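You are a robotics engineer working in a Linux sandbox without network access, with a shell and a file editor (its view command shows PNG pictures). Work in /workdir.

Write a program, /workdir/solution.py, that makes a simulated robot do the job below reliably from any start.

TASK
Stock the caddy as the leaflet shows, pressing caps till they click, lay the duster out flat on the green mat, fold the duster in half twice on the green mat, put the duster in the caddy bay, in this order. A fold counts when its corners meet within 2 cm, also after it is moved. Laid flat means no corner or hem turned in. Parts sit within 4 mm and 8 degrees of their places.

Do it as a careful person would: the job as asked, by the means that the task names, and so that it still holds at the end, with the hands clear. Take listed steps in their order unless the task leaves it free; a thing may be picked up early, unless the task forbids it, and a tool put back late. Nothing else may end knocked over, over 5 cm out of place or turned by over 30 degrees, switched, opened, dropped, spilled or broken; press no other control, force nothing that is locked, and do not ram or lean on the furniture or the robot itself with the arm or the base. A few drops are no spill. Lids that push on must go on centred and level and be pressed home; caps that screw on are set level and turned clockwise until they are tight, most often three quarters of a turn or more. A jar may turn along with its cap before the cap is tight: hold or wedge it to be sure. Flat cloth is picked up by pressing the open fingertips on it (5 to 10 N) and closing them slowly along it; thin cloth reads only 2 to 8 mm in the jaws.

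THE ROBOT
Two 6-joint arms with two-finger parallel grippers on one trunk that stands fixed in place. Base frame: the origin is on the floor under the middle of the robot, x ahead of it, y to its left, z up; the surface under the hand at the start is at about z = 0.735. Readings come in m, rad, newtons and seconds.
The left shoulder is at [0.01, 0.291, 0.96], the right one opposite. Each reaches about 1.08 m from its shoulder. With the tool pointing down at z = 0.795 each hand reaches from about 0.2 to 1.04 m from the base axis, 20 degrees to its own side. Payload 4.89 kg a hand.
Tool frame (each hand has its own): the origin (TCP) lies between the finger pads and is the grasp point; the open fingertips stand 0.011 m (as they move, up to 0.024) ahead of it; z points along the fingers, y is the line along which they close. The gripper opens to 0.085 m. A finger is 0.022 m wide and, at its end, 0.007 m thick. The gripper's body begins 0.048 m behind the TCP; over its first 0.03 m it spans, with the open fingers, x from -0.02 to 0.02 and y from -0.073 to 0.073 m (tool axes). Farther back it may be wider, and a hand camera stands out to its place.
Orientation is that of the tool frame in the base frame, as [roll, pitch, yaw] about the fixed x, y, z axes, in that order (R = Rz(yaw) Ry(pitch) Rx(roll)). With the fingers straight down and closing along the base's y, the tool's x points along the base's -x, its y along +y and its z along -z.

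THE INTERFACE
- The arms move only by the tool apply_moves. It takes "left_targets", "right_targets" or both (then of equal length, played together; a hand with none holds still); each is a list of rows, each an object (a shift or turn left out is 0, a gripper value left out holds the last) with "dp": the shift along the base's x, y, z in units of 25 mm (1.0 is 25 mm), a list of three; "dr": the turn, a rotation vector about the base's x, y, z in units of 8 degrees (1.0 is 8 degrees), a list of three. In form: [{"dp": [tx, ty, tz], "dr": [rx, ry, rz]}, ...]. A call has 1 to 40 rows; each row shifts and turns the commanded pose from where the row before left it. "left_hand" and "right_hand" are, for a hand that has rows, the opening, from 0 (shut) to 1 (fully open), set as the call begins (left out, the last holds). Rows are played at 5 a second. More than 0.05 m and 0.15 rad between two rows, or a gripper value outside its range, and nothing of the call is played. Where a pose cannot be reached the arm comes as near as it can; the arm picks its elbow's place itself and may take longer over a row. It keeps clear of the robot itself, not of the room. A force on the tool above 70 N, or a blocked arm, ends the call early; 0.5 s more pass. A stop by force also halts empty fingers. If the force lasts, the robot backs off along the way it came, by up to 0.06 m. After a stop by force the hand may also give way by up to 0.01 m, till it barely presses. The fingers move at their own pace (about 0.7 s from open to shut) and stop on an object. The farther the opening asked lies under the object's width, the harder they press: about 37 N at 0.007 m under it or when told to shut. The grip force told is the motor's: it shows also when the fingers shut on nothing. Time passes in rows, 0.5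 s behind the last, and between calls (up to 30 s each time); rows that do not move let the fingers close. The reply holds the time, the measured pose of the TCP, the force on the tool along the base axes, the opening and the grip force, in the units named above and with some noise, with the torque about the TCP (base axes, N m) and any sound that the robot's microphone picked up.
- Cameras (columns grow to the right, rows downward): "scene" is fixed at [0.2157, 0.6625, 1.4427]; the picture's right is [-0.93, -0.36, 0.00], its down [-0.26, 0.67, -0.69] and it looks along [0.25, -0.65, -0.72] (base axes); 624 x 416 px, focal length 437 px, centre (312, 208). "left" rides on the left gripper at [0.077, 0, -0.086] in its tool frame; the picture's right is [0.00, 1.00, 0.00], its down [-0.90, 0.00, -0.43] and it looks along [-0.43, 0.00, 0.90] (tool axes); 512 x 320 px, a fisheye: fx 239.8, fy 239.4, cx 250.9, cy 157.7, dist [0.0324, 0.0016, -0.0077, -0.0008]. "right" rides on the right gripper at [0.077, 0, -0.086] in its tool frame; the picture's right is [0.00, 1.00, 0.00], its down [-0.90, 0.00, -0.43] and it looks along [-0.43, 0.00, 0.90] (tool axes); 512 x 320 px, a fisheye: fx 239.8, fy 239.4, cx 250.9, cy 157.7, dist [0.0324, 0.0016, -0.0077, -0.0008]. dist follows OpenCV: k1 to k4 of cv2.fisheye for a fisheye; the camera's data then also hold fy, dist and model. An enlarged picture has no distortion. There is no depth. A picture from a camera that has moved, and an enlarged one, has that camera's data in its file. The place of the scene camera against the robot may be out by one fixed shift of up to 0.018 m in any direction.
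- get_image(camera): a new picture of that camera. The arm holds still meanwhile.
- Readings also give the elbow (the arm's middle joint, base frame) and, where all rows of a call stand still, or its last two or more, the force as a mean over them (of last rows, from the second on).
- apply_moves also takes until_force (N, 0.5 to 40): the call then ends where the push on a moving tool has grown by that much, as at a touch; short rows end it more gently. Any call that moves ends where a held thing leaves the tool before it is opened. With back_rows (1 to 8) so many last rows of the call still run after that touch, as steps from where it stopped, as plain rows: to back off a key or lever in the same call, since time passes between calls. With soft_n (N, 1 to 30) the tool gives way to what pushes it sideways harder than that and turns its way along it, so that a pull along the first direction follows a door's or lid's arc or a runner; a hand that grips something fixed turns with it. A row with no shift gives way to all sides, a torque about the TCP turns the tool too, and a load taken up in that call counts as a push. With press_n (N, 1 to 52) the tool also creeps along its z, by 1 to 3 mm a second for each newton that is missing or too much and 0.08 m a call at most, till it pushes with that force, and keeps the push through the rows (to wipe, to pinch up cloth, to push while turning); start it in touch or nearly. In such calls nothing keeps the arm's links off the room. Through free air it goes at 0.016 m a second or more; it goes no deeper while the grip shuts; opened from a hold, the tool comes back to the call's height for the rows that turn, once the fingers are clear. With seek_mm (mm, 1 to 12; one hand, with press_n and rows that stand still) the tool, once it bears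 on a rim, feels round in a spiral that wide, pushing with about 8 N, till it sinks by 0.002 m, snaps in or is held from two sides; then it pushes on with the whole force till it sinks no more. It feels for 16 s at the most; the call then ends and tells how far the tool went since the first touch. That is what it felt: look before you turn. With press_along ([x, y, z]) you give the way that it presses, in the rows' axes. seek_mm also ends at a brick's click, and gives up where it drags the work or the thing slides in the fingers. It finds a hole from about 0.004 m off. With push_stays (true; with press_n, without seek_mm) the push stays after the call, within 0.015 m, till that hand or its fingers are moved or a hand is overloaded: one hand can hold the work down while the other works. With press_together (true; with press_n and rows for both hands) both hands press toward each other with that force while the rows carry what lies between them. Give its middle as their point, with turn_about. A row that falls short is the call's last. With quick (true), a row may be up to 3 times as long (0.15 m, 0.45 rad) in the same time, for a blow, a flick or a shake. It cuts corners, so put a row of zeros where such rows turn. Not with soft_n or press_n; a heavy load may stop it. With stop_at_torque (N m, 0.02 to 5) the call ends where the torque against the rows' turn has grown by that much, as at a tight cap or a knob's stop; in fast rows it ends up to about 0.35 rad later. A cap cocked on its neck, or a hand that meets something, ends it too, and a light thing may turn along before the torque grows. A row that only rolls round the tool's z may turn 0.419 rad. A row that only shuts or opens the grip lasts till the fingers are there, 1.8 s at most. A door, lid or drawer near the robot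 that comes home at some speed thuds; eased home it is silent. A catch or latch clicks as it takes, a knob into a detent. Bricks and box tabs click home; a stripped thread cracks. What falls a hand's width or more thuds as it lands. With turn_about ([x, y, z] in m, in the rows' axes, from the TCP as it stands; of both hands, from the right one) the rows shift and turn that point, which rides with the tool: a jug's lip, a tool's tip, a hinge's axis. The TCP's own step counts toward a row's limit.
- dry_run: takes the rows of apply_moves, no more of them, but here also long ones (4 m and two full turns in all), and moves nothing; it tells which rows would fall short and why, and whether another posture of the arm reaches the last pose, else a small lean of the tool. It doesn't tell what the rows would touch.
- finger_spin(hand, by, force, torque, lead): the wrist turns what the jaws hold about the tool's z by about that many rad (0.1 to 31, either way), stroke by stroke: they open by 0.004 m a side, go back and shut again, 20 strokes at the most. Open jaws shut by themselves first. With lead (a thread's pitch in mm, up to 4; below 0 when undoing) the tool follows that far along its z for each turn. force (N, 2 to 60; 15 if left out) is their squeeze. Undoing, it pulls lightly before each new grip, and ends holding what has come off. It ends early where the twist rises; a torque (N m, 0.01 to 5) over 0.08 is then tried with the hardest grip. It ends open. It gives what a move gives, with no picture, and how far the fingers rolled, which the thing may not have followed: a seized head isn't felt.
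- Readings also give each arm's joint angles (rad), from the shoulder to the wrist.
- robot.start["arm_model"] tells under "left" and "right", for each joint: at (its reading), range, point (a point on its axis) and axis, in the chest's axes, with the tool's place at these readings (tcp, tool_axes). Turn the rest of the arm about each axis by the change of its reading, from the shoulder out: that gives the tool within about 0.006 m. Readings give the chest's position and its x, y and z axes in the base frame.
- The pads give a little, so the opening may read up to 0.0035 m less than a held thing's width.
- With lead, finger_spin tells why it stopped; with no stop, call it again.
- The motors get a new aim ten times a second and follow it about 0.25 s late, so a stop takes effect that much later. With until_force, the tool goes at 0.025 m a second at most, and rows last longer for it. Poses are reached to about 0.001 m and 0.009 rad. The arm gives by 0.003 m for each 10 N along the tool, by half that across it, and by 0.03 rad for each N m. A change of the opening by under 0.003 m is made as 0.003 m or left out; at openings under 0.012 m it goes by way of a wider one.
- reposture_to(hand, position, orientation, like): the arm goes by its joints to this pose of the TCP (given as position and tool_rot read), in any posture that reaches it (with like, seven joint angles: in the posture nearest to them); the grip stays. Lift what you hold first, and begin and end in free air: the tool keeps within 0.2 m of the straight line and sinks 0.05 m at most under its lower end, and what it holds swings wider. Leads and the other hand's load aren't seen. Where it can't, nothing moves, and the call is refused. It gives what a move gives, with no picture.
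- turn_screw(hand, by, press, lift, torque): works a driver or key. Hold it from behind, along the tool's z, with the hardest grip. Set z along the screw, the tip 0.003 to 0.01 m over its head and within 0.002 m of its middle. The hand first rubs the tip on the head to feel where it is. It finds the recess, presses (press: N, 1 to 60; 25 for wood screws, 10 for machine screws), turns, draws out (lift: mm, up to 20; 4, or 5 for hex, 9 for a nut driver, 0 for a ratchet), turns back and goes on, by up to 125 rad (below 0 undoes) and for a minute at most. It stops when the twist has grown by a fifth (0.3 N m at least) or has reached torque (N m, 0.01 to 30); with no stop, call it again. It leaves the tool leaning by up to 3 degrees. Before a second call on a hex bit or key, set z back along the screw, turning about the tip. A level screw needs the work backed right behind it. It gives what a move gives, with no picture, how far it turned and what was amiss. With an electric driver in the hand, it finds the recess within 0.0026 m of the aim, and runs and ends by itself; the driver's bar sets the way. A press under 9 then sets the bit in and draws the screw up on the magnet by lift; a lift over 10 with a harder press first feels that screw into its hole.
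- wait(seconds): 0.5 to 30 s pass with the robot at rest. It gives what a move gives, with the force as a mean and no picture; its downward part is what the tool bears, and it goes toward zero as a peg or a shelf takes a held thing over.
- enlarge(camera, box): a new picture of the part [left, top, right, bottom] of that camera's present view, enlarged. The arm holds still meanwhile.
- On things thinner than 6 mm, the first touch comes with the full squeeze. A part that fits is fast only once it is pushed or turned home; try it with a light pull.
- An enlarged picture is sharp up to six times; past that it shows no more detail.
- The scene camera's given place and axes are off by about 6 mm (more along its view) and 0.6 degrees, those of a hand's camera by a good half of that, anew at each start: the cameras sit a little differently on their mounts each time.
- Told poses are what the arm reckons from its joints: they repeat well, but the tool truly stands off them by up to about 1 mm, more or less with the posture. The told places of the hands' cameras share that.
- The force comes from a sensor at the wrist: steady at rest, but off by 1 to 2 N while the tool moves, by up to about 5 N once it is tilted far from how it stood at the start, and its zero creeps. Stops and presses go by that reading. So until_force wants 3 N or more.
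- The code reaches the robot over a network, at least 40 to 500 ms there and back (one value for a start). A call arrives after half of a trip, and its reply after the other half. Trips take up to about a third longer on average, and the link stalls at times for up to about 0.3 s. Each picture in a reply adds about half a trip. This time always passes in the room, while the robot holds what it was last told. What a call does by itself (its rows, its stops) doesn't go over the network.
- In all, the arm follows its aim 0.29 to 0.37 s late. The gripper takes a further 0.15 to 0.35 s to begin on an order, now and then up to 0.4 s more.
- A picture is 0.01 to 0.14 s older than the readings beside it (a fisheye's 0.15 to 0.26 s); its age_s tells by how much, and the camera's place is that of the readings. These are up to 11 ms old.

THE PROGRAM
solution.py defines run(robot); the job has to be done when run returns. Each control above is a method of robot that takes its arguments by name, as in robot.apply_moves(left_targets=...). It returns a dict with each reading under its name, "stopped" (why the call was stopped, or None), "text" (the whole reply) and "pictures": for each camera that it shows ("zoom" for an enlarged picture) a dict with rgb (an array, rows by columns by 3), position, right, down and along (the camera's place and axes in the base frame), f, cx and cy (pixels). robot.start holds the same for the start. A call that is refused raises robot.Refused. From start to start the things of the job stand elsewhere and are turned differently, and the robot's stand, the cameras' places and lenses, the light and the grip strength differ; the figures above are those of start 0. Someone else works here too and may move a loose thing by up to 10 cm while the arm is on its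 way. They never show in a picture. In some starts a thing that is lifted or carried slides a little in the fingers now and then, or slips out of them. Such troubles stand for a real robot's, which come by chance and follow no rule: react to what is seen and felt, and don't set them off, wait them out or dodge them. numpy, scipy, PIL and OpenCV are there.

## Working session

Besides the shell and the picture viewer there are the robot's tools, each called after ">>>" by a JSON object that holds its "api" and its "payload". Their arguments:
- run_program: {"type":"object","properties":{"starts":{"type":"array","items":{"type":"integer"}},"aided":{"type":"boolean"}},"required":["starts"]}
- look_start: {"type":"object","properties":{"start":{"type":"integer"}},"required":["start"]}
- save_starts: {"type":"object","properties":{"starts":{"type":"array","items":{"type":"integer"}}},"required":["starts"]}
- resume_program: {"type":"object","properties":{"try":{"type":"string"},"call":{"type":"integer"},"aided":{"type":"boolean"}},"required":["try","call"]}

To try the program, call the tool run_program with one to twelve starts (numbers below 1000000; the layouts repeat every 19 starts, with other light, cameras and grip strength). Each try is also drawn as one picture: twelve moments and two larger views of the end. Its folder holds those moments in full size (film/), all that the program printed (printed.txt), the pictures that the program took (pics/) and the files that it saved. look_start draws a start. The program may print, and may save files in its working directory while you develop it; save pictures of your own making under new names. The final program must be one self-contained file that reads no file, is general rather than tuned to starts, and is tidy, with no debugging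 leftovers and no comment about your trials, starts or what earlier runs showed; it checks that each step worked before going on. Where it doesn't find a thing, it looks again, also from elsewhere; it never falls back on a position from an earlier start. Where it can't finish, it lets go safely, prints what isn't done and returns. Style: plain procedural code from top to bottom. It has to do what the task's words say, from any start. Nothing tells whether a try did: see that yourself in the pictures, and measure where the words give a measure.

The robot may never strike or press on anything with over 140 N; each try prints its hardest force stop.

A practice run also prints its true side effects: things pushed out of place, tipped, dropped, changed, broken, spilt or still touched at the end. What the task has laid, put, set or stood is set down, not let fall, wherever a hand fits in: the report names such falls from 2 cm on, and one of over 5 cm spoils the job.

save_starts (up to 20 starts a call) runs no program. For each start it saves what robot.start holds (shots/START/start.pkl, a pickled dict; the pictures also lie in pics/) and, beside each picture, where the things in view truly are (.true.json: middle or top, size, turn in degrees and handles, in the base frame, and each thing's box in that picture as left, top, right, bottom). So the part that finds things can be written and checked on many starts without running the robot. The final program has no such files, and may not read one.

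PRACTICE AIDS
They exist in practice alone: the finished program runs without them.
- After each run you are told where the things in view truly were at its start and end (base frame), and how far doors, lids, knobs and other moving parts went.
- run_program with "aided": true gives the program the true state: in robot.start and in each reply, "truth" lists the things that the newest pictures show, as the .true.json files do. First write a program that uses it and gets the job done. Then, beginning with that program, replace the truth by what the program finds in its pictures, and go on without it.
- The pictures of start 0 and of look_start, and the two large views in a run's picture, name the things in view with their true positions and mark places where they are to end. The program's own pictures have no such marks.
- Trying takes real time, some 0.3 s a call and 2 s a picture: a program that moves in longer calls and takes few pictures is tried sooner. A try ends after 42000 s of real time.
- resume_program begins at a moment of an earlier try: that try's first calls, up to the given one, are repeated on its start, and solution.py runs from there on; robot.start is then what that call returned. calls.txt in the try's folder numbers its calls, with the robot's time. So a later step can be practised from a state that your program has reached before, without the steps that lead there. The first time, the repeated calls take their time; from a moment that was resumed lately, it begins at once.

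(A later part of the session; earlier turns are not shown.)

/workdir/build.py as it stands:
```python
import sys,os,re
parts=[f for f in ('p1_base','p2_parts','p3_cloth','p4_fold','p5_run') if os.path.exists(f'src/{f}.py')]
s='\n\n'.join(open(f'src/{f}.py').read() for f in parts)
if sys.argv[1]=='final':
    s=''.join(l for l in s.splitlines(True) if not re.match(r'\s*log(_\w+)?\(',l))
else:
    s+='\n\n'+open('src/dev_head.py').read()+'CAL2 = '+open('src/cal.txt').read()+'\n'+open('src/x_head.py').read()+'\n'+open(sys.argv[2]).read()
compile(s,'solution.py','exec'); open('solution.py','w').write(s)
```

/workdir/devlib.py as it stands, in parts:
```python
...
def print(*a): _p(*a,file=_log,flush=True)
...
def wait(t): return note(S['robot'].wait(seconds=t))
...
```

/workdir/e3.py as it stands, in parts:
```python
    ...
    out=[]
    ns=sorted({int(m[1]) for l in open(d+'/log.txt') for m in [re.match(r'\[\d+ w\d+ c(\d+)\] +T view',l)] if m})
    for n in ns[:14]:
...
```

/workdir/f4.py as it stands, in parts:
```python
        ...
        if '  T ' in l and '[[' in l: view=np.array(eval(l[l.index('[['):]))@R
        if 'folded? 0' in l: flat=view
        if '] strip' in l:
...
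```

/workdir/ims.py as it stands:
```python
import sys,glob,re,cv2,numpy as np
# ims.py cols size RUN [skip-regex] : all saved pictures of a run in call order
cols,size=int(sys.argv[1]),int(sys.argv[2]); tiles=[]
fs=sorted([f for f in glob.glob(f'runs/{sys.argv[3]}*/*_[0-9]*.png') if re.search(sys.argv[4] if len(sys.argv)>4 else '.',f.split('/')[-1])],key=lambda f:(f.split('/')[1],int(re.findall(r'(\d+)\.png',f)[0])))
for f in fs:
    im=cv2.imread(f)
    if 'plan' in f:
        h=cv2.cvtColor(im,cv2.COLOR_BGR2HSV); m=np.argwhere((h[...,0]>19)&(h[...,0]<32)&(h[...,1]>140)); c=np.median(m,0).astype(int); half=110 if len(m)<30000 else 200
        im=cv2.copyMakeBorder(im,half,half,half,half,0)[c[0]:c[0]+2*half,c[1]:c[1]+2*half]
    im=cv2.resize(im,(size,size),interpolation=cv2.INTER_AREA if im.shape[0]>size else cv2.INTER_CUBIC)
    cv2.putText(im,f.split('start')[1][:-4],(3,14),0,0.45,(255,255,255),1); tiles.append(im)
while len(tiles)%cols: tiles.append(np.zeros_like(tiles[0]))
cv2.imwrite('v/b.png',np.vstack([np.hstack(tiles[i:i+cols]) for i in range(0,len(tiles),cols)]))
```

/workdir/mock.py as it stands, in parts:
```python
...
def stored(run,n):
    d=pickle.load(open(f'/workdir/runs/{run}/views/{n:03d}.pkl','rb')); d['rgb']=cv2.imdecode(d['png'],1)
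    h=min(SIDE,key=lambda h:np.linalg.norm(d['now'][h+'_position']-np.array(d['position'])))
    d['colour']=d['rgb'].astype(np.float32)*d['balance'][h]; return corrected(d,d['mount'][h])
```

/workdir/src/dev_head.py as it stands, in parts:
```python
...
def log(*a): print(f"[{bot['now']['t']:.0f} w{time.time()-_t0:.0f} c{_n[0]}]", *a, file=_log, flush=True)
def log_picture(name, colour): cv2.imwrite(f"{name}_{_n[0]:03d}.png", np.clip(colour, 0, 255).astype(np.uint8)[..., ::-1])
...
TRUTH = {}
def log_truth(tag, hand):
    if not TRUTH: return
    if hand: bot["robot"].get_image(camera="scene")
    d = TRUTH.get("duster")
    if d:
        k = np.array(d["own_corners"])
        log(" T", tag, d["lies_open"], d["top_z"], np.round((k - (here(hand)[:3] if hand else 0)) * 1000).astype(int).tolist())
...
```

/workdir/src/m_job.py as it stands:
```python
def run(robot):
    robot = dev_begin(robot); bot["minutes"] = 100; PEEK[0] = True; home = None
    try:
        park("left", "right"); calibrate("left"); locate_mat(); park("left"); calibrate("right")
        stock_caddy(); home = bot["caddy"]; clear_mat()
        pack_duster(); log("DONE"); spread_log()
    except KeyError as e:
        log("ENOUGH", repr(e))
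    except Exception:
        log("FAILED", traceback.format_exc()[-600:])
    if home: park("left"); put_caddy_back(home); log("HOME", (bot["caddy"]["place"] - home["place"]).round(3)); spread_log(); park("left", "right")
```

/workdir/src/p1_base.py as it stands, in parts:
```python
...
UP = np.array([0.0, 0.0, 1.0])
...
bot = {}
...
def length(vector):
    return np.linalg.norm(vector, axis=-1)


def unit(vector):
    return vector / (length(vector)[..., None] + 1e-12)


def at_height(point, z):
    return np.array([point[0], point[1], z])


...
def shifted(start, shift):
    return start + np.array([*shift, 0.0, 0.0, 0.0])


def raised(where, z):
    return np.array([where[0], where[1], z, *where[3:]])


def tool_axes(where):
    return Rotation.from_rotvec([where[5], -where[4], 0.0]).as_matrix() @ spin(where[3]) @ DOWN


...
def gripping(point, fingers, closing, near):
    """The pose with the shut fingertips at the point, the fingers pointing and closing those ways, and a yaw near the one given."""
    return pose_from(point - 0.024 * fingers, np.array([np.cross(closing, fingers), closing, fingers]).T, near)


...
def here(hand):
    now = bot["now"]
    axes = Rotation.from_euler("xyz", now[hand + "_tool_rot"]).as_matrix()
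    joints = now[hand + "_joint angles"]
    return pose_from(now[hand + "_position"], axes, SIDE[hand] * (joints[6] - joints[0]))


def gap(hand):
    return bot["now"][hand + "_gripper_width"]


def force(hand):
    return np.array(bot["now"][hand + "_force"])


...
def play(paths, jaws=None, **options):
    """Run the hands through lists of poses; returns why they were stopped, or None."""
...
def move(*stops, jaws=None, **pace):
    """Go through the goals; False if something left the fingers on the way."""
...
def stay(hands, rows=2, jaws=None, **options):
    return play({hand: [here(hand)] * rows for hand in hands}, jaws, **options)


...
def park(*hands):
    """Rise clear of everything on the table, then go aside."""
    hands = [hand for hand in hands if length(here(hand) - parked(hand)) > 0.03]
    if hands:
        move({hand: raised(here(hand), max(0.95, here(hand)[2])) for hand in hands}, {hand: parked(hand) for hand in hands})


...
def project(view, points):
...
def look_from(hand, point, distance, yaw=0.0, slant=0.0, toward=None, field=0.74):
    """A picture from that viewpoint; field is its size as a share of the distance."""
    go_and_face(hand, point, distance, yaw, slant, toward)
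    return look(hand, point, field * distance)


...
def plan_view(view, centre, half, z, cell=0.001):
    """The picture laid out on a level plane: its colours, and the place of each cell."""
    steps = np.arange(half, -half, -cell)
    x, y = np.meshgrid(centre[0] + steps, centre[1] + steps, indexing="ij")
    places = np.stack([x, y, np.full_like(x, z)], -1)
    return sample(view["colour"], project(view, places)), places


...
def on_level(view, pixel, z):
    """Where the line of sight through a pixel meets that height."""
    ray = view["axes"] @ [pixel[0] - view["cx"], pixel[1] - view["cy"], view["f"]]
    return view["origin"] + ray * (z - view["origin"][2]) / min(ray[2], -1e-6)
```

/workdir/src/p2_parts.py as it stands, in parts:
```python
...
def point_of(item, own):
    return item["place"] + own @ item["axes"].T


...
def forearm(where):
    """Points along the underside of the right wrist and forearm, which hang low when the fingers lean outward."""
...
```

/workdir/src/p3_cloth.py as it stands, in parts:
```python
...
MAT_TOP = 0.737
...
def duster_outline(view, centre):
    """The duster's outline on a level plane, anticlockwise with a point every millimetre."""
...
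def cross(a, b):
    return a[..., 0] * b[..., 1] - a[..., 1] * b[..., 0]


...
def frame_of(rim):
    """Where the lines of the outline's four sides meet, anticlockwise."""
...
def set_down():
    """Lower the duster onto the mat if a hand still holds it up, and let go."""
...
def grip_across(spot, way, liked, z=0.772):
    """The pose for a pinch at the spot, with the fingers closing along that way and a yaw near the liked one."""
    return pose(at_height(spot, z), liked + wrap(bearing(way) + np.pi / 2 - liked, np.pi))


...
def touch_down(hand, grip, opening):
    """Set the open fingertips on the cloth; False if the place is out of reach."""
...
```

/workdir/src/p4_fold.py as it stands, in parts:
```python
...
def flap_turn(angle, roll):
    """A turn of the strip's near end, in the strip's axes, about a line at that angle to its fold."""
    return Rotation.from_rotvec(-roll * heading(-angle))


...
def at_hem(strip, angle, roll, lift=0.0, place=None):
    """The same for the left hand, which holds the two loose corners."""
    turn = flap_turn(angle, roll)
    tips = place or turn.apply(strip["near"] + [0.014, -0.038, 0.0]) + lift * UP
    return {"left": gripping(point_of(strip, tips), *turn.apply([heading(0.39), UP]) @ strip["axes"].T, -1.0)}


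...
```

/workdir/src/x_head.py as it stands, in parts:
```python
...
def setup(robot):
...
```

View /workdir/v/b.png

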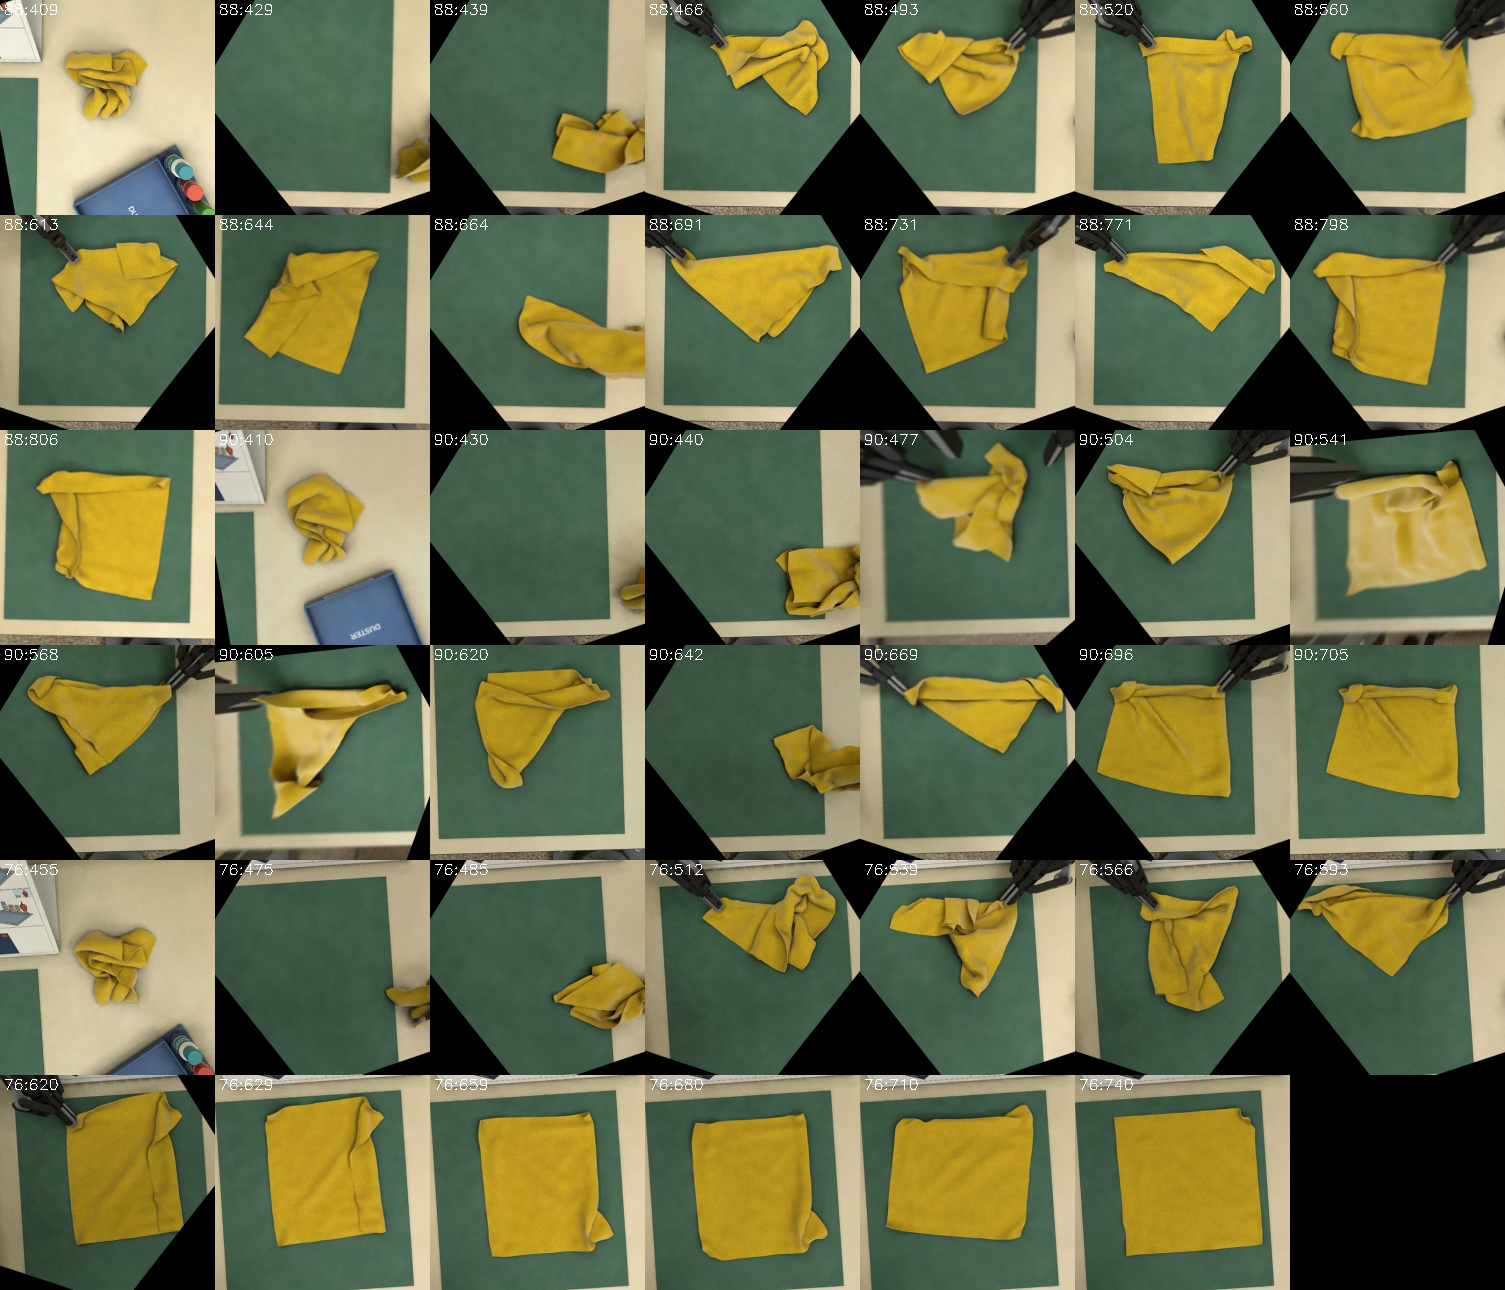

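```bash
cd /workdir && grep -E "c5(2[89]|3[0-9]|4[01])\]" runs/081_start90/log.txt | cut -d']' -f2- | cut -c1-150; echo; grep -H -A1 "STOP" runs/081_start{90,81,82,85,88,92}/log.txt | grep -v "^--" | sed -E 's/runs\/081_start//; s/\/log.txt.\[[0-9]+ w[0-9]+//; s/; the commanded.*//' | cut -c1-130; grep -hE "DRY" runs/081*/log.txt | sed -E 's/.*DRY (left|right) hand[^(]*\(row [0-9]+: ([^;]*);.*/\1 \2/' | cut -c1-70 | sort | uniq -c | sort -rn | head
```

```text
 DRY right hand would fall short: row 1 (row 1: joint 3 at its end (1 is at the shoulder); short by 0.059 m and 0.0 rad; another posture of the a
 DRY right hand would fall short: row 1 (row 1: joint 3 at its end (1 is at the shoulder); short by 0.059 m and 0.0 rad; another posture of the a
 DRY right hand would fall short: row 1, 6 (row 1: joint 3 at its end (1 is at the shoulder); short by 0.059 m and 0.0 rad; no clear posture reac
 DRY right hand would fall short: row 1, 2 (row 1: joint 3 at its end (1 is at the shoulder); short by 0.059 m and 0.0 rad; no clear posture reac
 DRY right hand would fall short: row 1, 2, 5, 6, 7 (row 1: joint 3 at its end (1 is at the shoulder); short by 0.059 m and 0.0 rad; no clear pos
 DRY right hand would fall short: row 1, 2, 3, 4 (row 1: joint 3 at its end (1 is at the shoulder); short by 0.059 m and 0.0 rad; no clear postur
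 DRY right hand would fall short: row 1, 2, 3 (row 1: joint 3 at its end (1 is at the shoulder); short by 0.059 m and 0.0 rad; no clear posture r
 DRY right hand would fall short: row 1, 2, 4, 5, 6 (row 1: joint 3 at its end (1 is at the shoulder); short by 0.059 m and 0.0 rad; no clear pos
 DRY right hand would fall short: row 1, 2, 3 (row 1: joint 3 at its end (1 is at the shoulder); short by 0.059 m and 0.0 rad; no clear posture r
 DRY right hand would fall short: row 1, 2, 3, 4, 5, 6, 7 (row 1: joint 3 at its end (1 is at the shoulder); short by 0.059 m and 0.0 rad; no cle
 DRY right hand would fall short: row 1 (row 1: joint 3 at its end (1 is at the shoulder); short by 0.059 m and 0.0 rad; another posture of the a
 DRY right hand would fall short: row 1 (row 1: joint 3 at its end (1 is at the shoulder); short by 0.059 m and 0.0 rad; another posture of the a
 DRY right hand would fall short: row 1 (row 1: joint 3 at its end (1 is at the shoulder); short by 0.059 m and 0.0 rad; another posture of the a
  T held 0.72 0.769 [[513, 137, 738], [730, 213, 765], [688, 408, 744], [464, 426, 742]]
 HELD left True 0.54
 edges [(1.24, [0.52, 0.41], [0.51, 0.17]), (1.61, [0.64, 0.42], [0.49, 0.25]), (1.69, [0.74, 0.21], [0.52, 0.41]), (1.71, [0.49, 0.28], [0.74, 0.21])
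 take right 0 [0.515 0.212]

90 c76] STOP stopped in row 16 (right hand): the held thing left the tool
90 c76] TXT heard: thud
90 c716] STOP stopped in row 6 (right hand): the held thing left the tool
90 c723] track [ 0.4 -0.4  0. ] 1.1 0.0 0.057
81 c464] STOP stopped in row 1 (left hand): the held thing left the tool
81 c465] pinched ['right', 'left'] [0.0021, 0.0015] [0.7628, 0.7647]
81 c485] STOP stopped in row 1 (left hand): the held thing left the tool
81 c486] pinched ['right', 'left'] [0.0021, 0.0015] [0.7625, 0.7649]
81 c507] STOP stopped in row 1 (left hand): the held thing left the tool
81 c507] pinched ['right', 'left'] [0.0047, 0.0021] [0.763, 0.7641]
82 c410] STOP stopped in row 1 (left hand): the held thing left the tool
82 c414] pinched ['left'] [0.0] [0.7649]
82 c590] STOP stopped in row 1 (right hand): the held thing left the tool
82 c591] pinched ['right', 'left'] [0.0024, 0.0024] [0.7641, 0.7631]
85 c405] STOP stopped in row 1 (left hand): the held thing left the tool
85 c406] pinched ['left'] [0.0] [0.7659]
88 c582] STOP stopped in row 1 (left hand): the held thing left the tool
88 c583] pinched ['left'] [0.0] [0.7648]
88 c753] STOP stopped in row 1 (left hand): the held thing left the tool
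88 c754] pinched ['left'] [0.002] [0.7662]
92 c473] STOP stopped in row 9 (left hand): the held thing left the tool
92 c473] span 0.221 [-0.4  0.3  0.7] [-1.   0.6  0.5] 0.0 0.0024
92 c544] STOP stopped in row 1 (right hand): the held thing left the tool
92 c545] pinched ['right'] [0.0] [0.7649]
     97 right joint 3 at its end (1 is at the shoulder)
     17 right joint 6 at its end (1 is at the shoulder)
     16 right the arm would meet the robot's body
      5 right the arm would meet the other arm
      4 left the arm would meet the robot's body
      1 right the arm is stretched
      1 left joint 3 at its end (1 is at the shoulder)
```

```bash
cd /workdir && cat > c5.py <<'E'
# close-ups of the two creased corners in the last flat view, with the true corner (red: as seen, blue: its foot) and the frame
exec(open('/workdir/mock.py').read())
import glob,re
T=[]
for d in sorted(glob.glob('/workdir/runs/'+sys.argv[1]+'*')):
    n=None
    for l in open(d+'/log.txt'):
        if 'folded? 0' in l: n=int(re.search(r' c(\d+)\]',l)[1])
        if '] strip' in l:
            v=stored(os.path.basename(d),n); k=np.array(v['truth']['duster']['own_corners']); rim=duster_outline(v,at_height(k.mean(0),MAT_TOP)); fr=frame_of(rim); row=[]
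            for i in range(4):
                f=fr[np.argmin(length(fr-k[i,:2]))]; out=unit(f-fr.mean(0))
                row.append('%s in%2d z%2d seen%2d'%('uc'[i%2],(f-k[i,:2])@out*1000,k[i,2]*1000-738,(f@out-(rim@out).max())*1000))
                if i%2:
                    c=f-0.025*out; col,pl=plan_view(v,c,0.04,0.739,0.00033); im=np.clip((col-np.median(col[100:140,100:140],(0,1)))*2.5+[200,170,60],0,255).astype(np.uint8)[...,::-1].copy()
                    for p,cl in((on_level(v,project(v,k[i]),0.739),(0,0,255)),(k[i],(255,0,0)),(f,(255,255,255))): cv2.circle(im,(int((c[1]+.04-p[1])/.00033),int((c[0]+.04-p[0])/.00033)),3,cl,-1)
                    cv2.putText(im,d[-2:]+' '+row[-1],(3,14),0,0.45,(255,255,255),1); T.append(im[:240,:240])
            print(d[-2:],' | '.join(row))
while len(T)%6: T.append(T[0]*0)
cv2.imwrite('/workdir/v/b.png',np.vstack([np.hstack(T[i:i+6]) for i in range(0,len(T),6)]))
E
python3 c5.py 081
```

```text
79 u in 1 z 2 seen 2 | c in 6 z 6 seen 4 | u in16 z14 seen11 | c in12 z16 seen 6
81 u in 0 z 4 seen 2 | c in14 z 8 seen 8 | u in 2 z 4 seen 2 | c in 3 z 9 seen 1
82 u in 2 z 0 seen 3 | c in11 z10 seen 9 | u in 1 z 0 seen 3 | c in 5 z 9 seen 3
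83 u in 0 z 0 seen 1 | c in 4 z 8 seen 3 | u in 0 z 0 seen 1 | c in 1 z 0 seen 2
85 u in 3 z 4 seen 3 | c in 8 z 0 seen 9 | u in-1 z 0 seen 0 | c in 2 z 0 seen 3
86 u in 0 z 0 seen 1 | c in 2 z 0 seen 3 | u in 3 z 2 seen 4 | c in 7 z 6 seen 4
92 u in 1 z 0 seen 3 | c in 8 z 5 seen 8 | u in 3 z 0 seen 4 | c in 8 z 3 seen 7
93 u in 3 z 0 seen 4 | c in13 z 6 seen 9 | u in 6 z 8 seen 5 | c in 6 z 7 seen 5
94 u in 2 z 6 seen 2 | c in 4 z11 seen 0 | u in 0 z 0 seen 1 | c in 2 z10 seen 1
```

View /workdir/v/b.png

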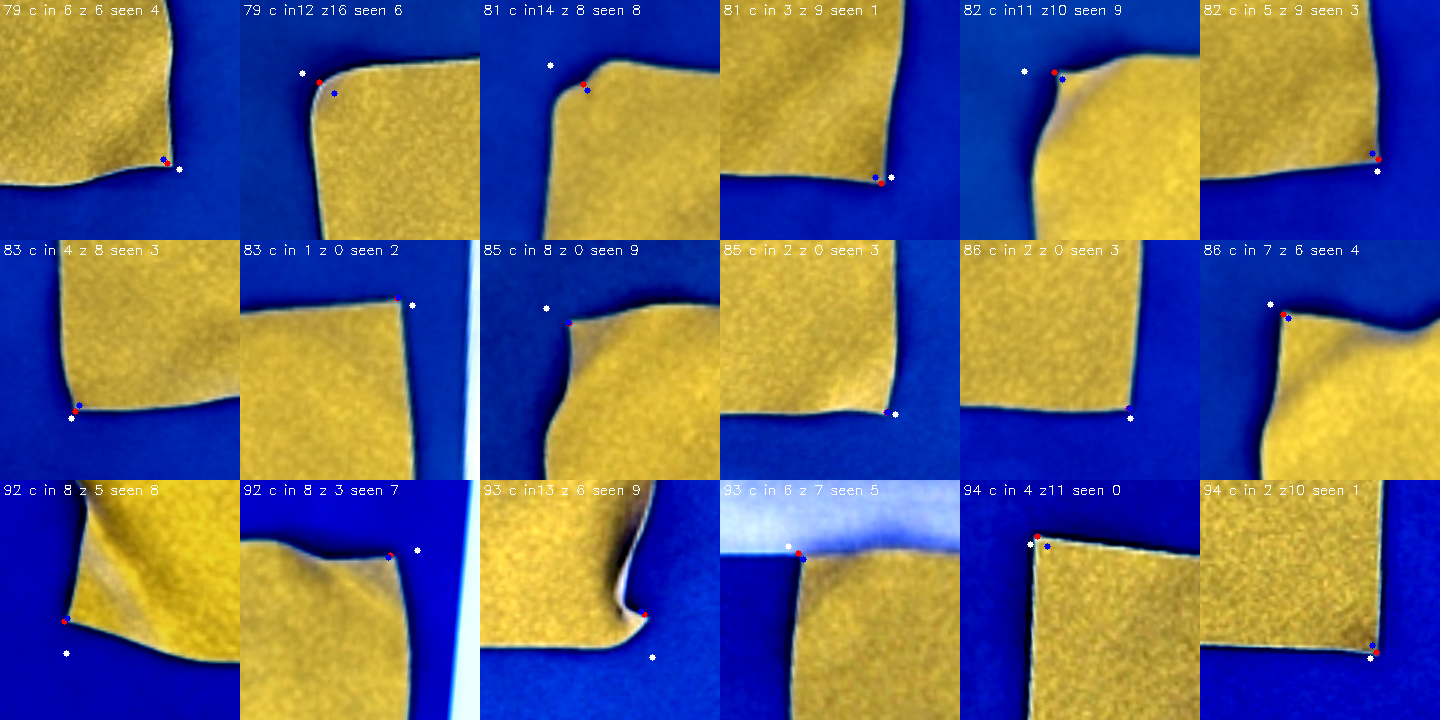

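```bash
cd /workdir && cat > src/m_x.py <<'E'
def shot(i, tag):
    bot["robot"].get_image(camera="scene"); k = np.array(TRUTH["duster"]["own_corners"])
    log("CORNER", i, tag, "diag", round(length(k[i, :2] - k[i - 2, :2]) * 1000), "z", round(k[i, 2] * 1000 - 738), (k[i] * 1000).round()[:2])
    return at_height(k[i], MAT_TOP), unit(at_height(k[i] - k[i - 2], 0.0))
def side(tip, out):
    log_picture("side", np.rot90(look_from("left", tip - 0.02 * out, 0.30, -1.57, 1.0, field=0.4)["rgb"], 2))
def draw(tip, out, lack, newtons, hold):
    hand = "left"
    if touch_down(hand, grip_across(tip - 0.023 * out, out, -0.6, 0.785), 0.036):
        stay([hand], 2, press_n=5); start = here(hand)
        for run in np.linspace(0.0, lack, 2 + int(lack / 0.007))[1:]:
            play({hand: [raised(shifted(start, run / 2 * out), here(hand)[2])]}, {hand: 0.036 + run}, press_n=5)
        if newtons > 5: stay([hand], 8, press_n=newtons)
        if hold: bot["robot"].wait(seconds=hold)
        shot(I[0], "held"); log(force(hand), gap(hand))
        move({hand: raised(here(hand), 0.79)}, step=0.008); move({hand: raised(here(hand), 0.88)})
I = [3]
def run(robot):
    try:
        robot = setup(robot); set_down(); park("right")
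        tip, out = shot(3, "start"); side(tip, out)
        for tag, n, hold in (("plain", 5, 0), ("hold", 5, 20), ("hard", 35, 0)):
            k = np.array(TRUTH["duster"]["own_corners"]); lack = 0.4165 - length(k[3, :2] - k[1, :2]) + 0.004
            draw(tip, out, lack, n, hold); tip, out = shot(3, tag); side(tip, out)
    except Exception:
        log("FAILED", traceback.format_exc()[-600:])
E
python3 build.py dev src/m_x.py
```

```text
(no output)
```

>>> {"api": "resume_program", "payload": {"try": "066_start40", "call": 555, "aided": true}}

```text
start 40: the program ran to its end; ended at 944 s after 55 calls; force stops 0; side effects: none; picture: runs/082_start40/film.png
truly, at the start (base frame, m): cleaning caddy middle [0.475, -0.072, 0.749], turned 140.0 degrees; cleaner bottle middle [0.577, -0.262, 0.779], turned 0.0 degrees; swab tube middle [0.833, -0.131, 0.77], turned 77.0 degrees; dusting brush middle [0.528, -0.29, 0.775], turned 178.0 degrees; air blower middle [0.412, -0.404, 0.787], turned 27.0 degrees; bottle cap middle [0.669, -0.326, 0.747], turned -144.0 degrees; tube cap middle [0.627, -0.388, 0.745], turned 21.0 degrees; brush cap middle [0.844, -0.256, 0.749], turned -104.0 degrees; duster middle [0.736, -0.087, 0.755], its own corners [[0.677, -0.132, 0.736], [0.651, -0.062, 0.756], [0.822, -0.056, 0.736], [0.803, -0.14, 0.743]], 23% lying open; green mat top [0.515, 0.222, 0.737], turned -85.0 degrees; caddy bay top [0.49, -0.053, 0.742], turned 140.0 degrees; short antenna middle [0.704, -0.443, 0.784], turned 95.0 degrees; radio housing middle [0.641, -0.519, 0.795], turned -85.0 degrees; leaflet middle [0.847, 0.241, 0.868], turned -86.0 degrees; antenna holder middle [0.704, -0.443, 0.747], turned -85.0 degrees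; channel knob middle [0.537, -0.479, 0.745], turned 95.0 degrees
truly, at the end (base frame, m): cleaning caddy middle [0.48, -0.225, 0.748], turned 116.0 degrees; cleaner bottle middle [0.421, -0.334, 0.785], turned 58.0 degrees; swab tube middle [0.401, -0.291, 0.776], turned -124.0 degrees; dusting brush middle [0.381, -0.252, 0.781], turned 113.0 degrees; air blower middle [0.359, -0.207, 0.793], turned -19.0 degrees; bottle cap middle [0.421, -0.334, 0.826], turned -125.0 degrees; tube cap middle [0.401, -0.291, 0.807], turned -64.0 degrees; brush cap middle [0.381, -0.252, 0.807], turned 130.0 degrees; duster middle [0.518, 0.2, 0.739], its own corners [[0.359, 0.332, 0.744], [0.387, 0.047, 0.738], [0.678, 0.075, 0.738], [0.645, 0.356, 0.746]], 99% lying open; green mat top [0.515, 0.222, 0.737], turned -85.0 degrees; caddy bay top [0.502, -0.214, 0.741], turned 116.0 degrees; red tape gun middle [0.455, 0.532, 0.764], turned 15.0 degrees; leaflet middle [0.847, 0.241, 0.868], turned -86.0 degrees; spares carton right top flap middle [0.51, 0.754, 0.74], turned to -0.0 degrees (shut 90.0, open 0.0); radio housing middle [0.641, -0.519, 0.795], turned -85.0 degrees; channel knob middle [0.537, -0.479, 0.745], turned 95.0 degrees
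truly, parts that move: spares carton right wall turns from 90 (shut) to 0 (open) degrees: 2 at the start, 2 to 2 on the way, 2 at the end; spares carton right top flap turns from 90 (shut) to 0 (open) degrees: -0 at the start, -0 to -0 on the way, -0 at the end; spares carton back wall turns from 90 (shut) to 0 (open) degrees: 178 at the start, 178 to 178 on the way, 178 at the end; spares carton right bottom flap turns from 90 (shut) to 0 (open) degrees: -0 at the start, -0 to -0 on the way, -0 at the end; spares carton back top flap turns from 90 (shut) to 0 (open) degrees: 0 at the start, 0 to 0 on the way, 0 at the end
```

```bash
cd /workdir; d=$(ls -d runs/082*); cut -c1-160 $d/log.txt; python3 ims.py 4 330 082 side
```

```text
[847 w2345 c4] CORNER 3 start diag 402 z 12 [646. 354.]
[867 w2377 c16] CORNER 3 held diag 402 z 9 [646. 354.]
[867 w2377 c16] [-1.7 -0.6  1.7] 0.0551
[870 w2384 c19] CORNER 3 plain diag 402 z 9 [646. 354.]
[889 w2483 c32] CORNER 3 held diag 406 z 9 [648. 358.]
[889 w2483 c32] [-0.6  0.5  2.1] 0.0548
[913 w2492 c35] CORNER 3 hold diag 405 z 9 [648. 357.]
[934 w2546 c48] CORNER 3 held diag 406 z 9 [648. 358.]
[934 w2546 c48] [-9.8  0.5 35. ] 0.0548
[938 w2555 c51] CORNER 3 hard diag 403 z 8 [645. 356.]
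```

View /workdir/v/b.png

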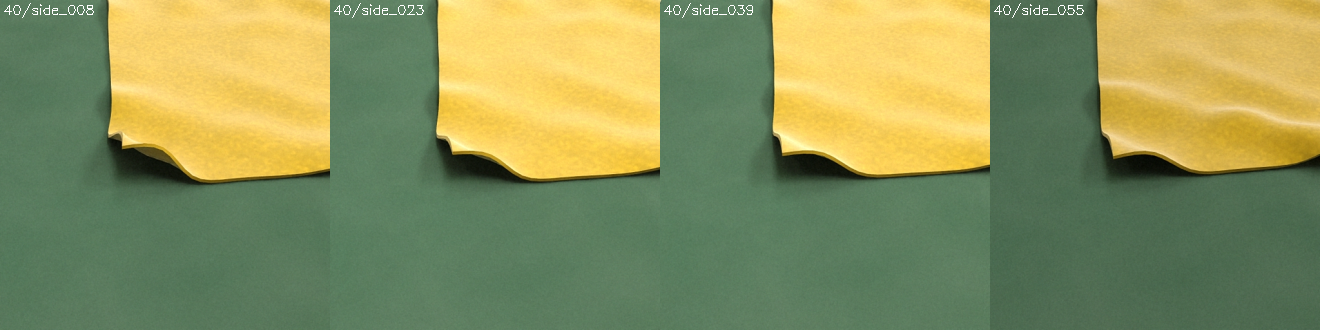

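```bash
cd /workdir && python3 - <<'E'
s=open('src/m_x.py').read()
s=s[:s.index('def draw(')]+'''def press(i, tip, out, newtons, hold):
    hand = "left"
    if touch_down(hand, grip_across(tip - 0.012 * out, out, -0.6, 0.785), 0.004):
        stay([hand], 2 + 6 * (newtons > 5), press_n=newtons)
        if hold: bot["robot"].wait(seconds=hold)
        shot(i, "held"); log(force(hand), gap(hand))
        move({hand: raised(here(hand), 0.79)}, step=0.008); move({hand: raised(here(hand), 0.88)})
def run(robot):
    try:
        robot = setup(robot); set_down(); park("right")
        for i in (3, 0):
            tip, out = shot(i, "start")
            for tag, n, hold in (("plain", 5, 0), ("hard", 40, 0), ("hold", 6, 25))[:3 if i else 2]:
                press(i, tip, out, n, hold); tip, out = shot(i, tag)
                if i: side(tip, out)
    except Exception:
        log("FAILED", traceback.format_exc()[-600:])
'''
open('src/m_x.py','w').write(s)
E
python3 build.py dev src/m_x.py
```

```text
(no output)
```

>>> {"api": "resume_program", "payload": {"try": "066_start40", "call": 555, "aided": true}}

```text
start 40: the program ran to its end; ended at 947 s after 55 calls; force stops 1, the hardest at 109 N; side effects: duster is still touched; picture: runs/083_start40/film.png
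truly, at the start (base frame, m): cleaning caddy middle [0.475, -0.072, 0.749], turned 140.0 degrees; cleaner bottle middle [0.577, -0.262, 0.779], turned 0.0 degrees; swab tube middle [0.833, -0.131, 0.77], turned 77.0 degrees; dusting brush middle [0.528, -0.29, 0.775], turned 178.0 degrees; air blower middle [0.412, -0.404, 0.787], turned 27.0 degrees; bottle cap middle [0.669, -0.326, 0.747], turned -144.0 degrees; tube cap middle [0.627, -0.388, 0.745], turned 21.0 degrees; brush cap middle [0.844, -0.256, 0.749], turned -104.0 degrees; duster middle [0.736, -0.087, 0.755], its own corners [[0.677, -0.132, 0.736], [0.651, -0.062, 0.756], [0.822, -0.056, 0.736], [0.803, -0.14, 0.743]], 23% lying open; green mat top [0.515, 0.222, 0.737], turned -85.0 degrees; caddy bay top [0.49, -0.053, 0.742], turned 140.0 degrees; short antenna middle [0.704, -0.443, 0.784], turned 95.0 degrees; radio housing middle [0.641, -0.519, 0.795], turned -85.0 degrees; leaflet middle [0.847, 0.241, 0.868], turned -86.0 degrees; antenna holder middle [0.704, -0.443, 0.747], turned -85.0 degrees; channel knob middle [0.537, -0.479, 0.745], turned 95.0 degrees
truly, at the end (base frame, m): cleaning caddy middle [0.48, -0.225, 0.748], turned 116.0 degrees; cleaner bottle middle [0.421, -0.334, 0.785], turned 58.0 degrees; swab tube middle [0.401, -0.291, 0.776], turned -124.0 degrees; dusting brush middle [0.381, -0.252, 0.781], turned 113.0 degrees; air blower middle [0.359, -0.207, 0.793], turned -19.0 degrees; bottle cap middle [0.421, -0.334, 0.826], turned -125.0 degrees; tube cap middle [0.401, -0.291, 0.807], turned -64.0 degrees; brush cap middle [0.381, -0.252, 0.807], turned 130.0 degrees; duster middle [0.518, 0.2, 0.739], its own corners [[0.356, 0.331, 0.737], [0.387, 0.047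, 0.738], [0.678, 0.075, 0.738], [0.645, 0.353, 0.745]], 99% lying open; green mat top [0.515, 0.222, 0.737], turned -85.0 degrees; caddy bay top [0.502, -0.214, 0.741], turned 116.0 degrees; red tape gun middle [0.455, 0.532, 0.764], turned 15.0 degrees; radio housing middle [0.641, -0.519, 0.795], turned -85.0 degrees; channel knob middle [0.537, -0.479, 0.745], turned 95.0 degrees; volume knob middle [0.515, -0.561, 0.743], turned 95.0 degrees; short antenna middle [0.704, -0.443, 0.784], turned 95.0 degrees
truly, parts that move: spares carton right top flap turns from 90 (shut) to 0 (open) degrees: -0 at the start, -0 to -0 on the way, -0 at the end
```

```bash
cd /workdir; d=$(ls -d runs/083*); cut -c1-160 $d/log.txt; python3 ims.py 3 330 083 side
```

```text
[847 w4 c4] CORNER 3 start diag 402 z 12 [646. 354.]
[854 w22 c9] CORNER 3 held diag 402 z 0 [646. 355.]
[854 w22 c9] [-1.3  0.6  5.3] 0.0035
[858 w30 c12] CORNER 3 plain diag 402 z 8 [646. 354.]
[873 w60 c21] CORNER 3 held diag 403 z -1 [646. 356.]
[873 w60 c21] [-11.6   1.3  40.5] 0.0043
[877 w71 c25] CORNER 3 hard diag 401 z 8 [645. 354.]
[892 w227 c35] CORNER 3 held diag 402 z -1 [645. 355.]
[892 w227 c35] [-1.6  0.1  4.9] 0.0041
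[921 w238 c38] CORNER 3 hold diag 400 z 7 [645. 353.]
[927 w249 c43] CORNER 0 start diag 410 z 6 [359. 332.]
[938 w278 c48] CORNER 0 held diag 411 z 0 [357. 332.]
[938 w278 c48] [-0.6  0.5  1.8] 0.0041
[941 w289 c51] CORNER 0 plain diag 411 z 3 [357. 332.]
[946 w308 c55] STOP stopped in row 3 (left hand): the force on the tool passed its limit at 109 N (the readings are from after the stop); the commanded pose is 
[947 w308 c55] FAILED Traceback (most recent call last):
  File "solution.py", line 1956, in run
    press(i, tip, out, n, hold); tip, out = shot(i, tag)
    ~~~~~^^^^^^^^^^^^^^^^^^^^^^
  File "solution.py", line 1946, in press
    stay([hand], 2 + 6 * (newtons > 5), press_n=newtons)
    ~~~~^^^^^^^^^^^^^^^^^^^^^^^^^^^^^^^^^^^^^^^^^^^^^^^^
  File "solution.py", line 243, in stay
    return play({hand: [here(hand)] * rows for hand in hands}, jaws, **options)
  File "solution.py", line 162, in play
    raise RuntimeError("an arm ran into something")
RuntimeError: an arm ran into something
```

View /workdir/v/b.png

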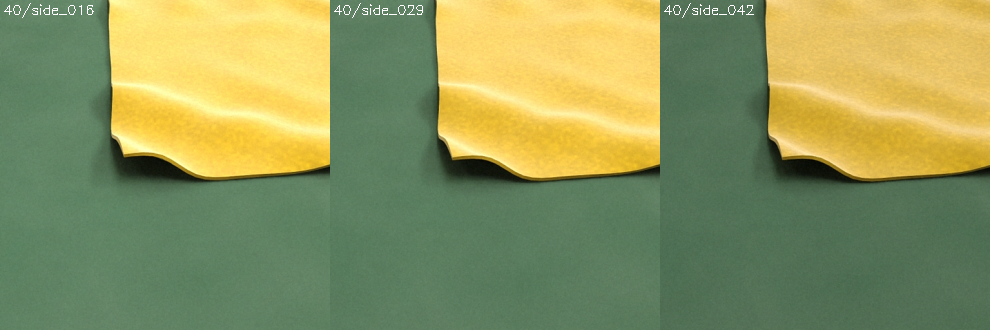

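```bash
cd /workdir
cp src/p1_base.py old/p1_081.py; cp src/p3_cloth.py old/p3_081.py; cp src/p4_fold.py old/p4_081.py; cat ed.py; python3 build.py dev src/m_job.py; cat > t2.py <<'E'
exec(open('/workdir/mock.py').read())
def at_fold2(strip, angle, roll, k, back, lift=0.0, place=None):
    spoke, hemward, _ = flap_turn(angle, roll).apply(np.diag([-1.0, 1.0, 1.0]))
    liked = unit(np.array([back, 1.0, -1.0]))
    fingers = unit(liked - k * (liked @ spoke) * spoke)
    tips = 0.02 * hemward + (place or strip["radius"] * spoke + lift * UP)
    return gripping(point_of(strip, tips), *[fingers, unit(np.cross(spoke, fingers))] @ strip["axes"].T, np.pi / 2), np.degrees(np.arcsin(fingers@spoke))
for c in ([.478,.201],[.509,.32],[.623,.171]):
  strip=dict(place=np.array([c[0],c[1]-.105,.739]),axes=np.eye(3),radius=.127,near=np.array([-.148,.146,0]),far=np.array([.15,.148,0]))
  for ks in ([.6]*8,[.6,.6,.5,.4,.3,.3,.3,.6],[.6,.5,.4,.3,.2,.2,.2,.6],[.4]*8):
    S=[(np.pi/4,np.pi/2,.018,None),(.95,np.pi/2,.014,None),(1.25,np.pi/2,.011,None)]+[(np.pi/2,r,0,(u*.122,0.,h*.97)) for r,u,h in ((1.67, 0.035, 0.139), (2.02, 0.375, 0.109), (2.4, 0.70, 0.064), (2.8, 0.93, 0.029), (3.0, 1.0, 0.0165))]
    out=[]
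    for (a,r,l,p),k in zip(S,ks):
        w,dev=at_fold2(strip,a,r,k,0.,l,p); L=at_hem(strip,a,min(r,2.25),0.008,p and (p[0]/.122*.132,.1125,p[2]*1.06))['left']
        out.append('%d/%d/%d'%(forearm(w)[:,2].min()*1000,dev,1000*length((w[:3]-.2*tool_axes(w)[:,2])-(L[:3]-.2*tool_axes(L)[:,2]))))
    print(c,ks[4],*out)
E
python3 t2.py; python3 - <<'E'
import cv2,numpy as np,glob
a=[cv2.imread(f) for f in glob.glob('/workdir/runs/081_start93/mat_*.png')+glob.glob('/workdir/runs/081_start83/mat_*.png')]
cv2.imwrite('/workdir/v/b.png',np.hstack(a))
E
```

```text
def sub(s,a,b,new):
    i=s.index(a); j=s.index(b,i) if b else len(s); return s[:i]+new+s[j:]
def rep(s,a,b):
    assert s.count(a)==1,(a,s.count(a)); return s.replace(a,b)
[0.478, 0.201] 0.6 900/-3/302 898/-5/295 881/-11/277 848/-21/253 833/-18/262 830/-12/266 840/-5/240 845/-2/226
[0.478, 0.201] 0.3 900/-3/302 898/-5/295 895/-14/269 899/-30/223 894/-30/225 867/-20/240 853/-9/228 845/-2/226
[0.478, 0.201] 0.2 900/-3/302 904/-7/291 908/-17/261 920/-34/210 911/-33/214 878/-23/231 857/-11/224 845/-2/226
[0.478, 0.201] 0.4 905/-5/297 909/-8/287 908/-17/261 899/-30/223 875/-26/237 855/-18/248 849/-8/232 848/-3/223
[0.509, 0.32] 0.6 892/-3/302 889/-5/295 870/-11/277 837/-21/253 827/-18/262 824/-12/266 833/-5/240 836/-2/226
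[0.509, 0.32] 0.3 892/-3/302 889/-5/295 885/-14/269 888/-30/223 885/-30/225 859/-20/240 844/-9/228 836/-2/226
[0.509, 0.32] 0.2 892/-3/302 895/-7/291 898/-17/261 909/-34/210 902/-33/214 869/-23/231 848/-11/224 836/-2/226
[0.509, 0.32] 0.4 898/-5/297 901/-8/287 898/-17/261 888/-30/223 867/-26/237 848/-18/248 841/-8/232 839/-3/223
[0.623, 0.171] 0.6 913/-3/302 912/-5/295 897/-11/277 861/-21/253 840/-18/262 837/-12/266 848/-5/240 853/-2/226
[0.623, 0.171] 0.3 913/-3/302 912/-5/295 910/-14/269 913/-30/223 904/-30/225 875/-20/240 862/-9/228 853/-2/226
[0.623, 0.171] 0.2 913/-3/302 917/-7/291 922/-17/261 933/-34/210 921/-33/214 887/-23/231 866/-11/224 853/-2/226
[0.623, 0.171] 0.4 918/-5/297 922/-8/287 922/-17/261 913/-30/223 885/-26/237 863/-18/248 857/-8/232 856/-3/223
```

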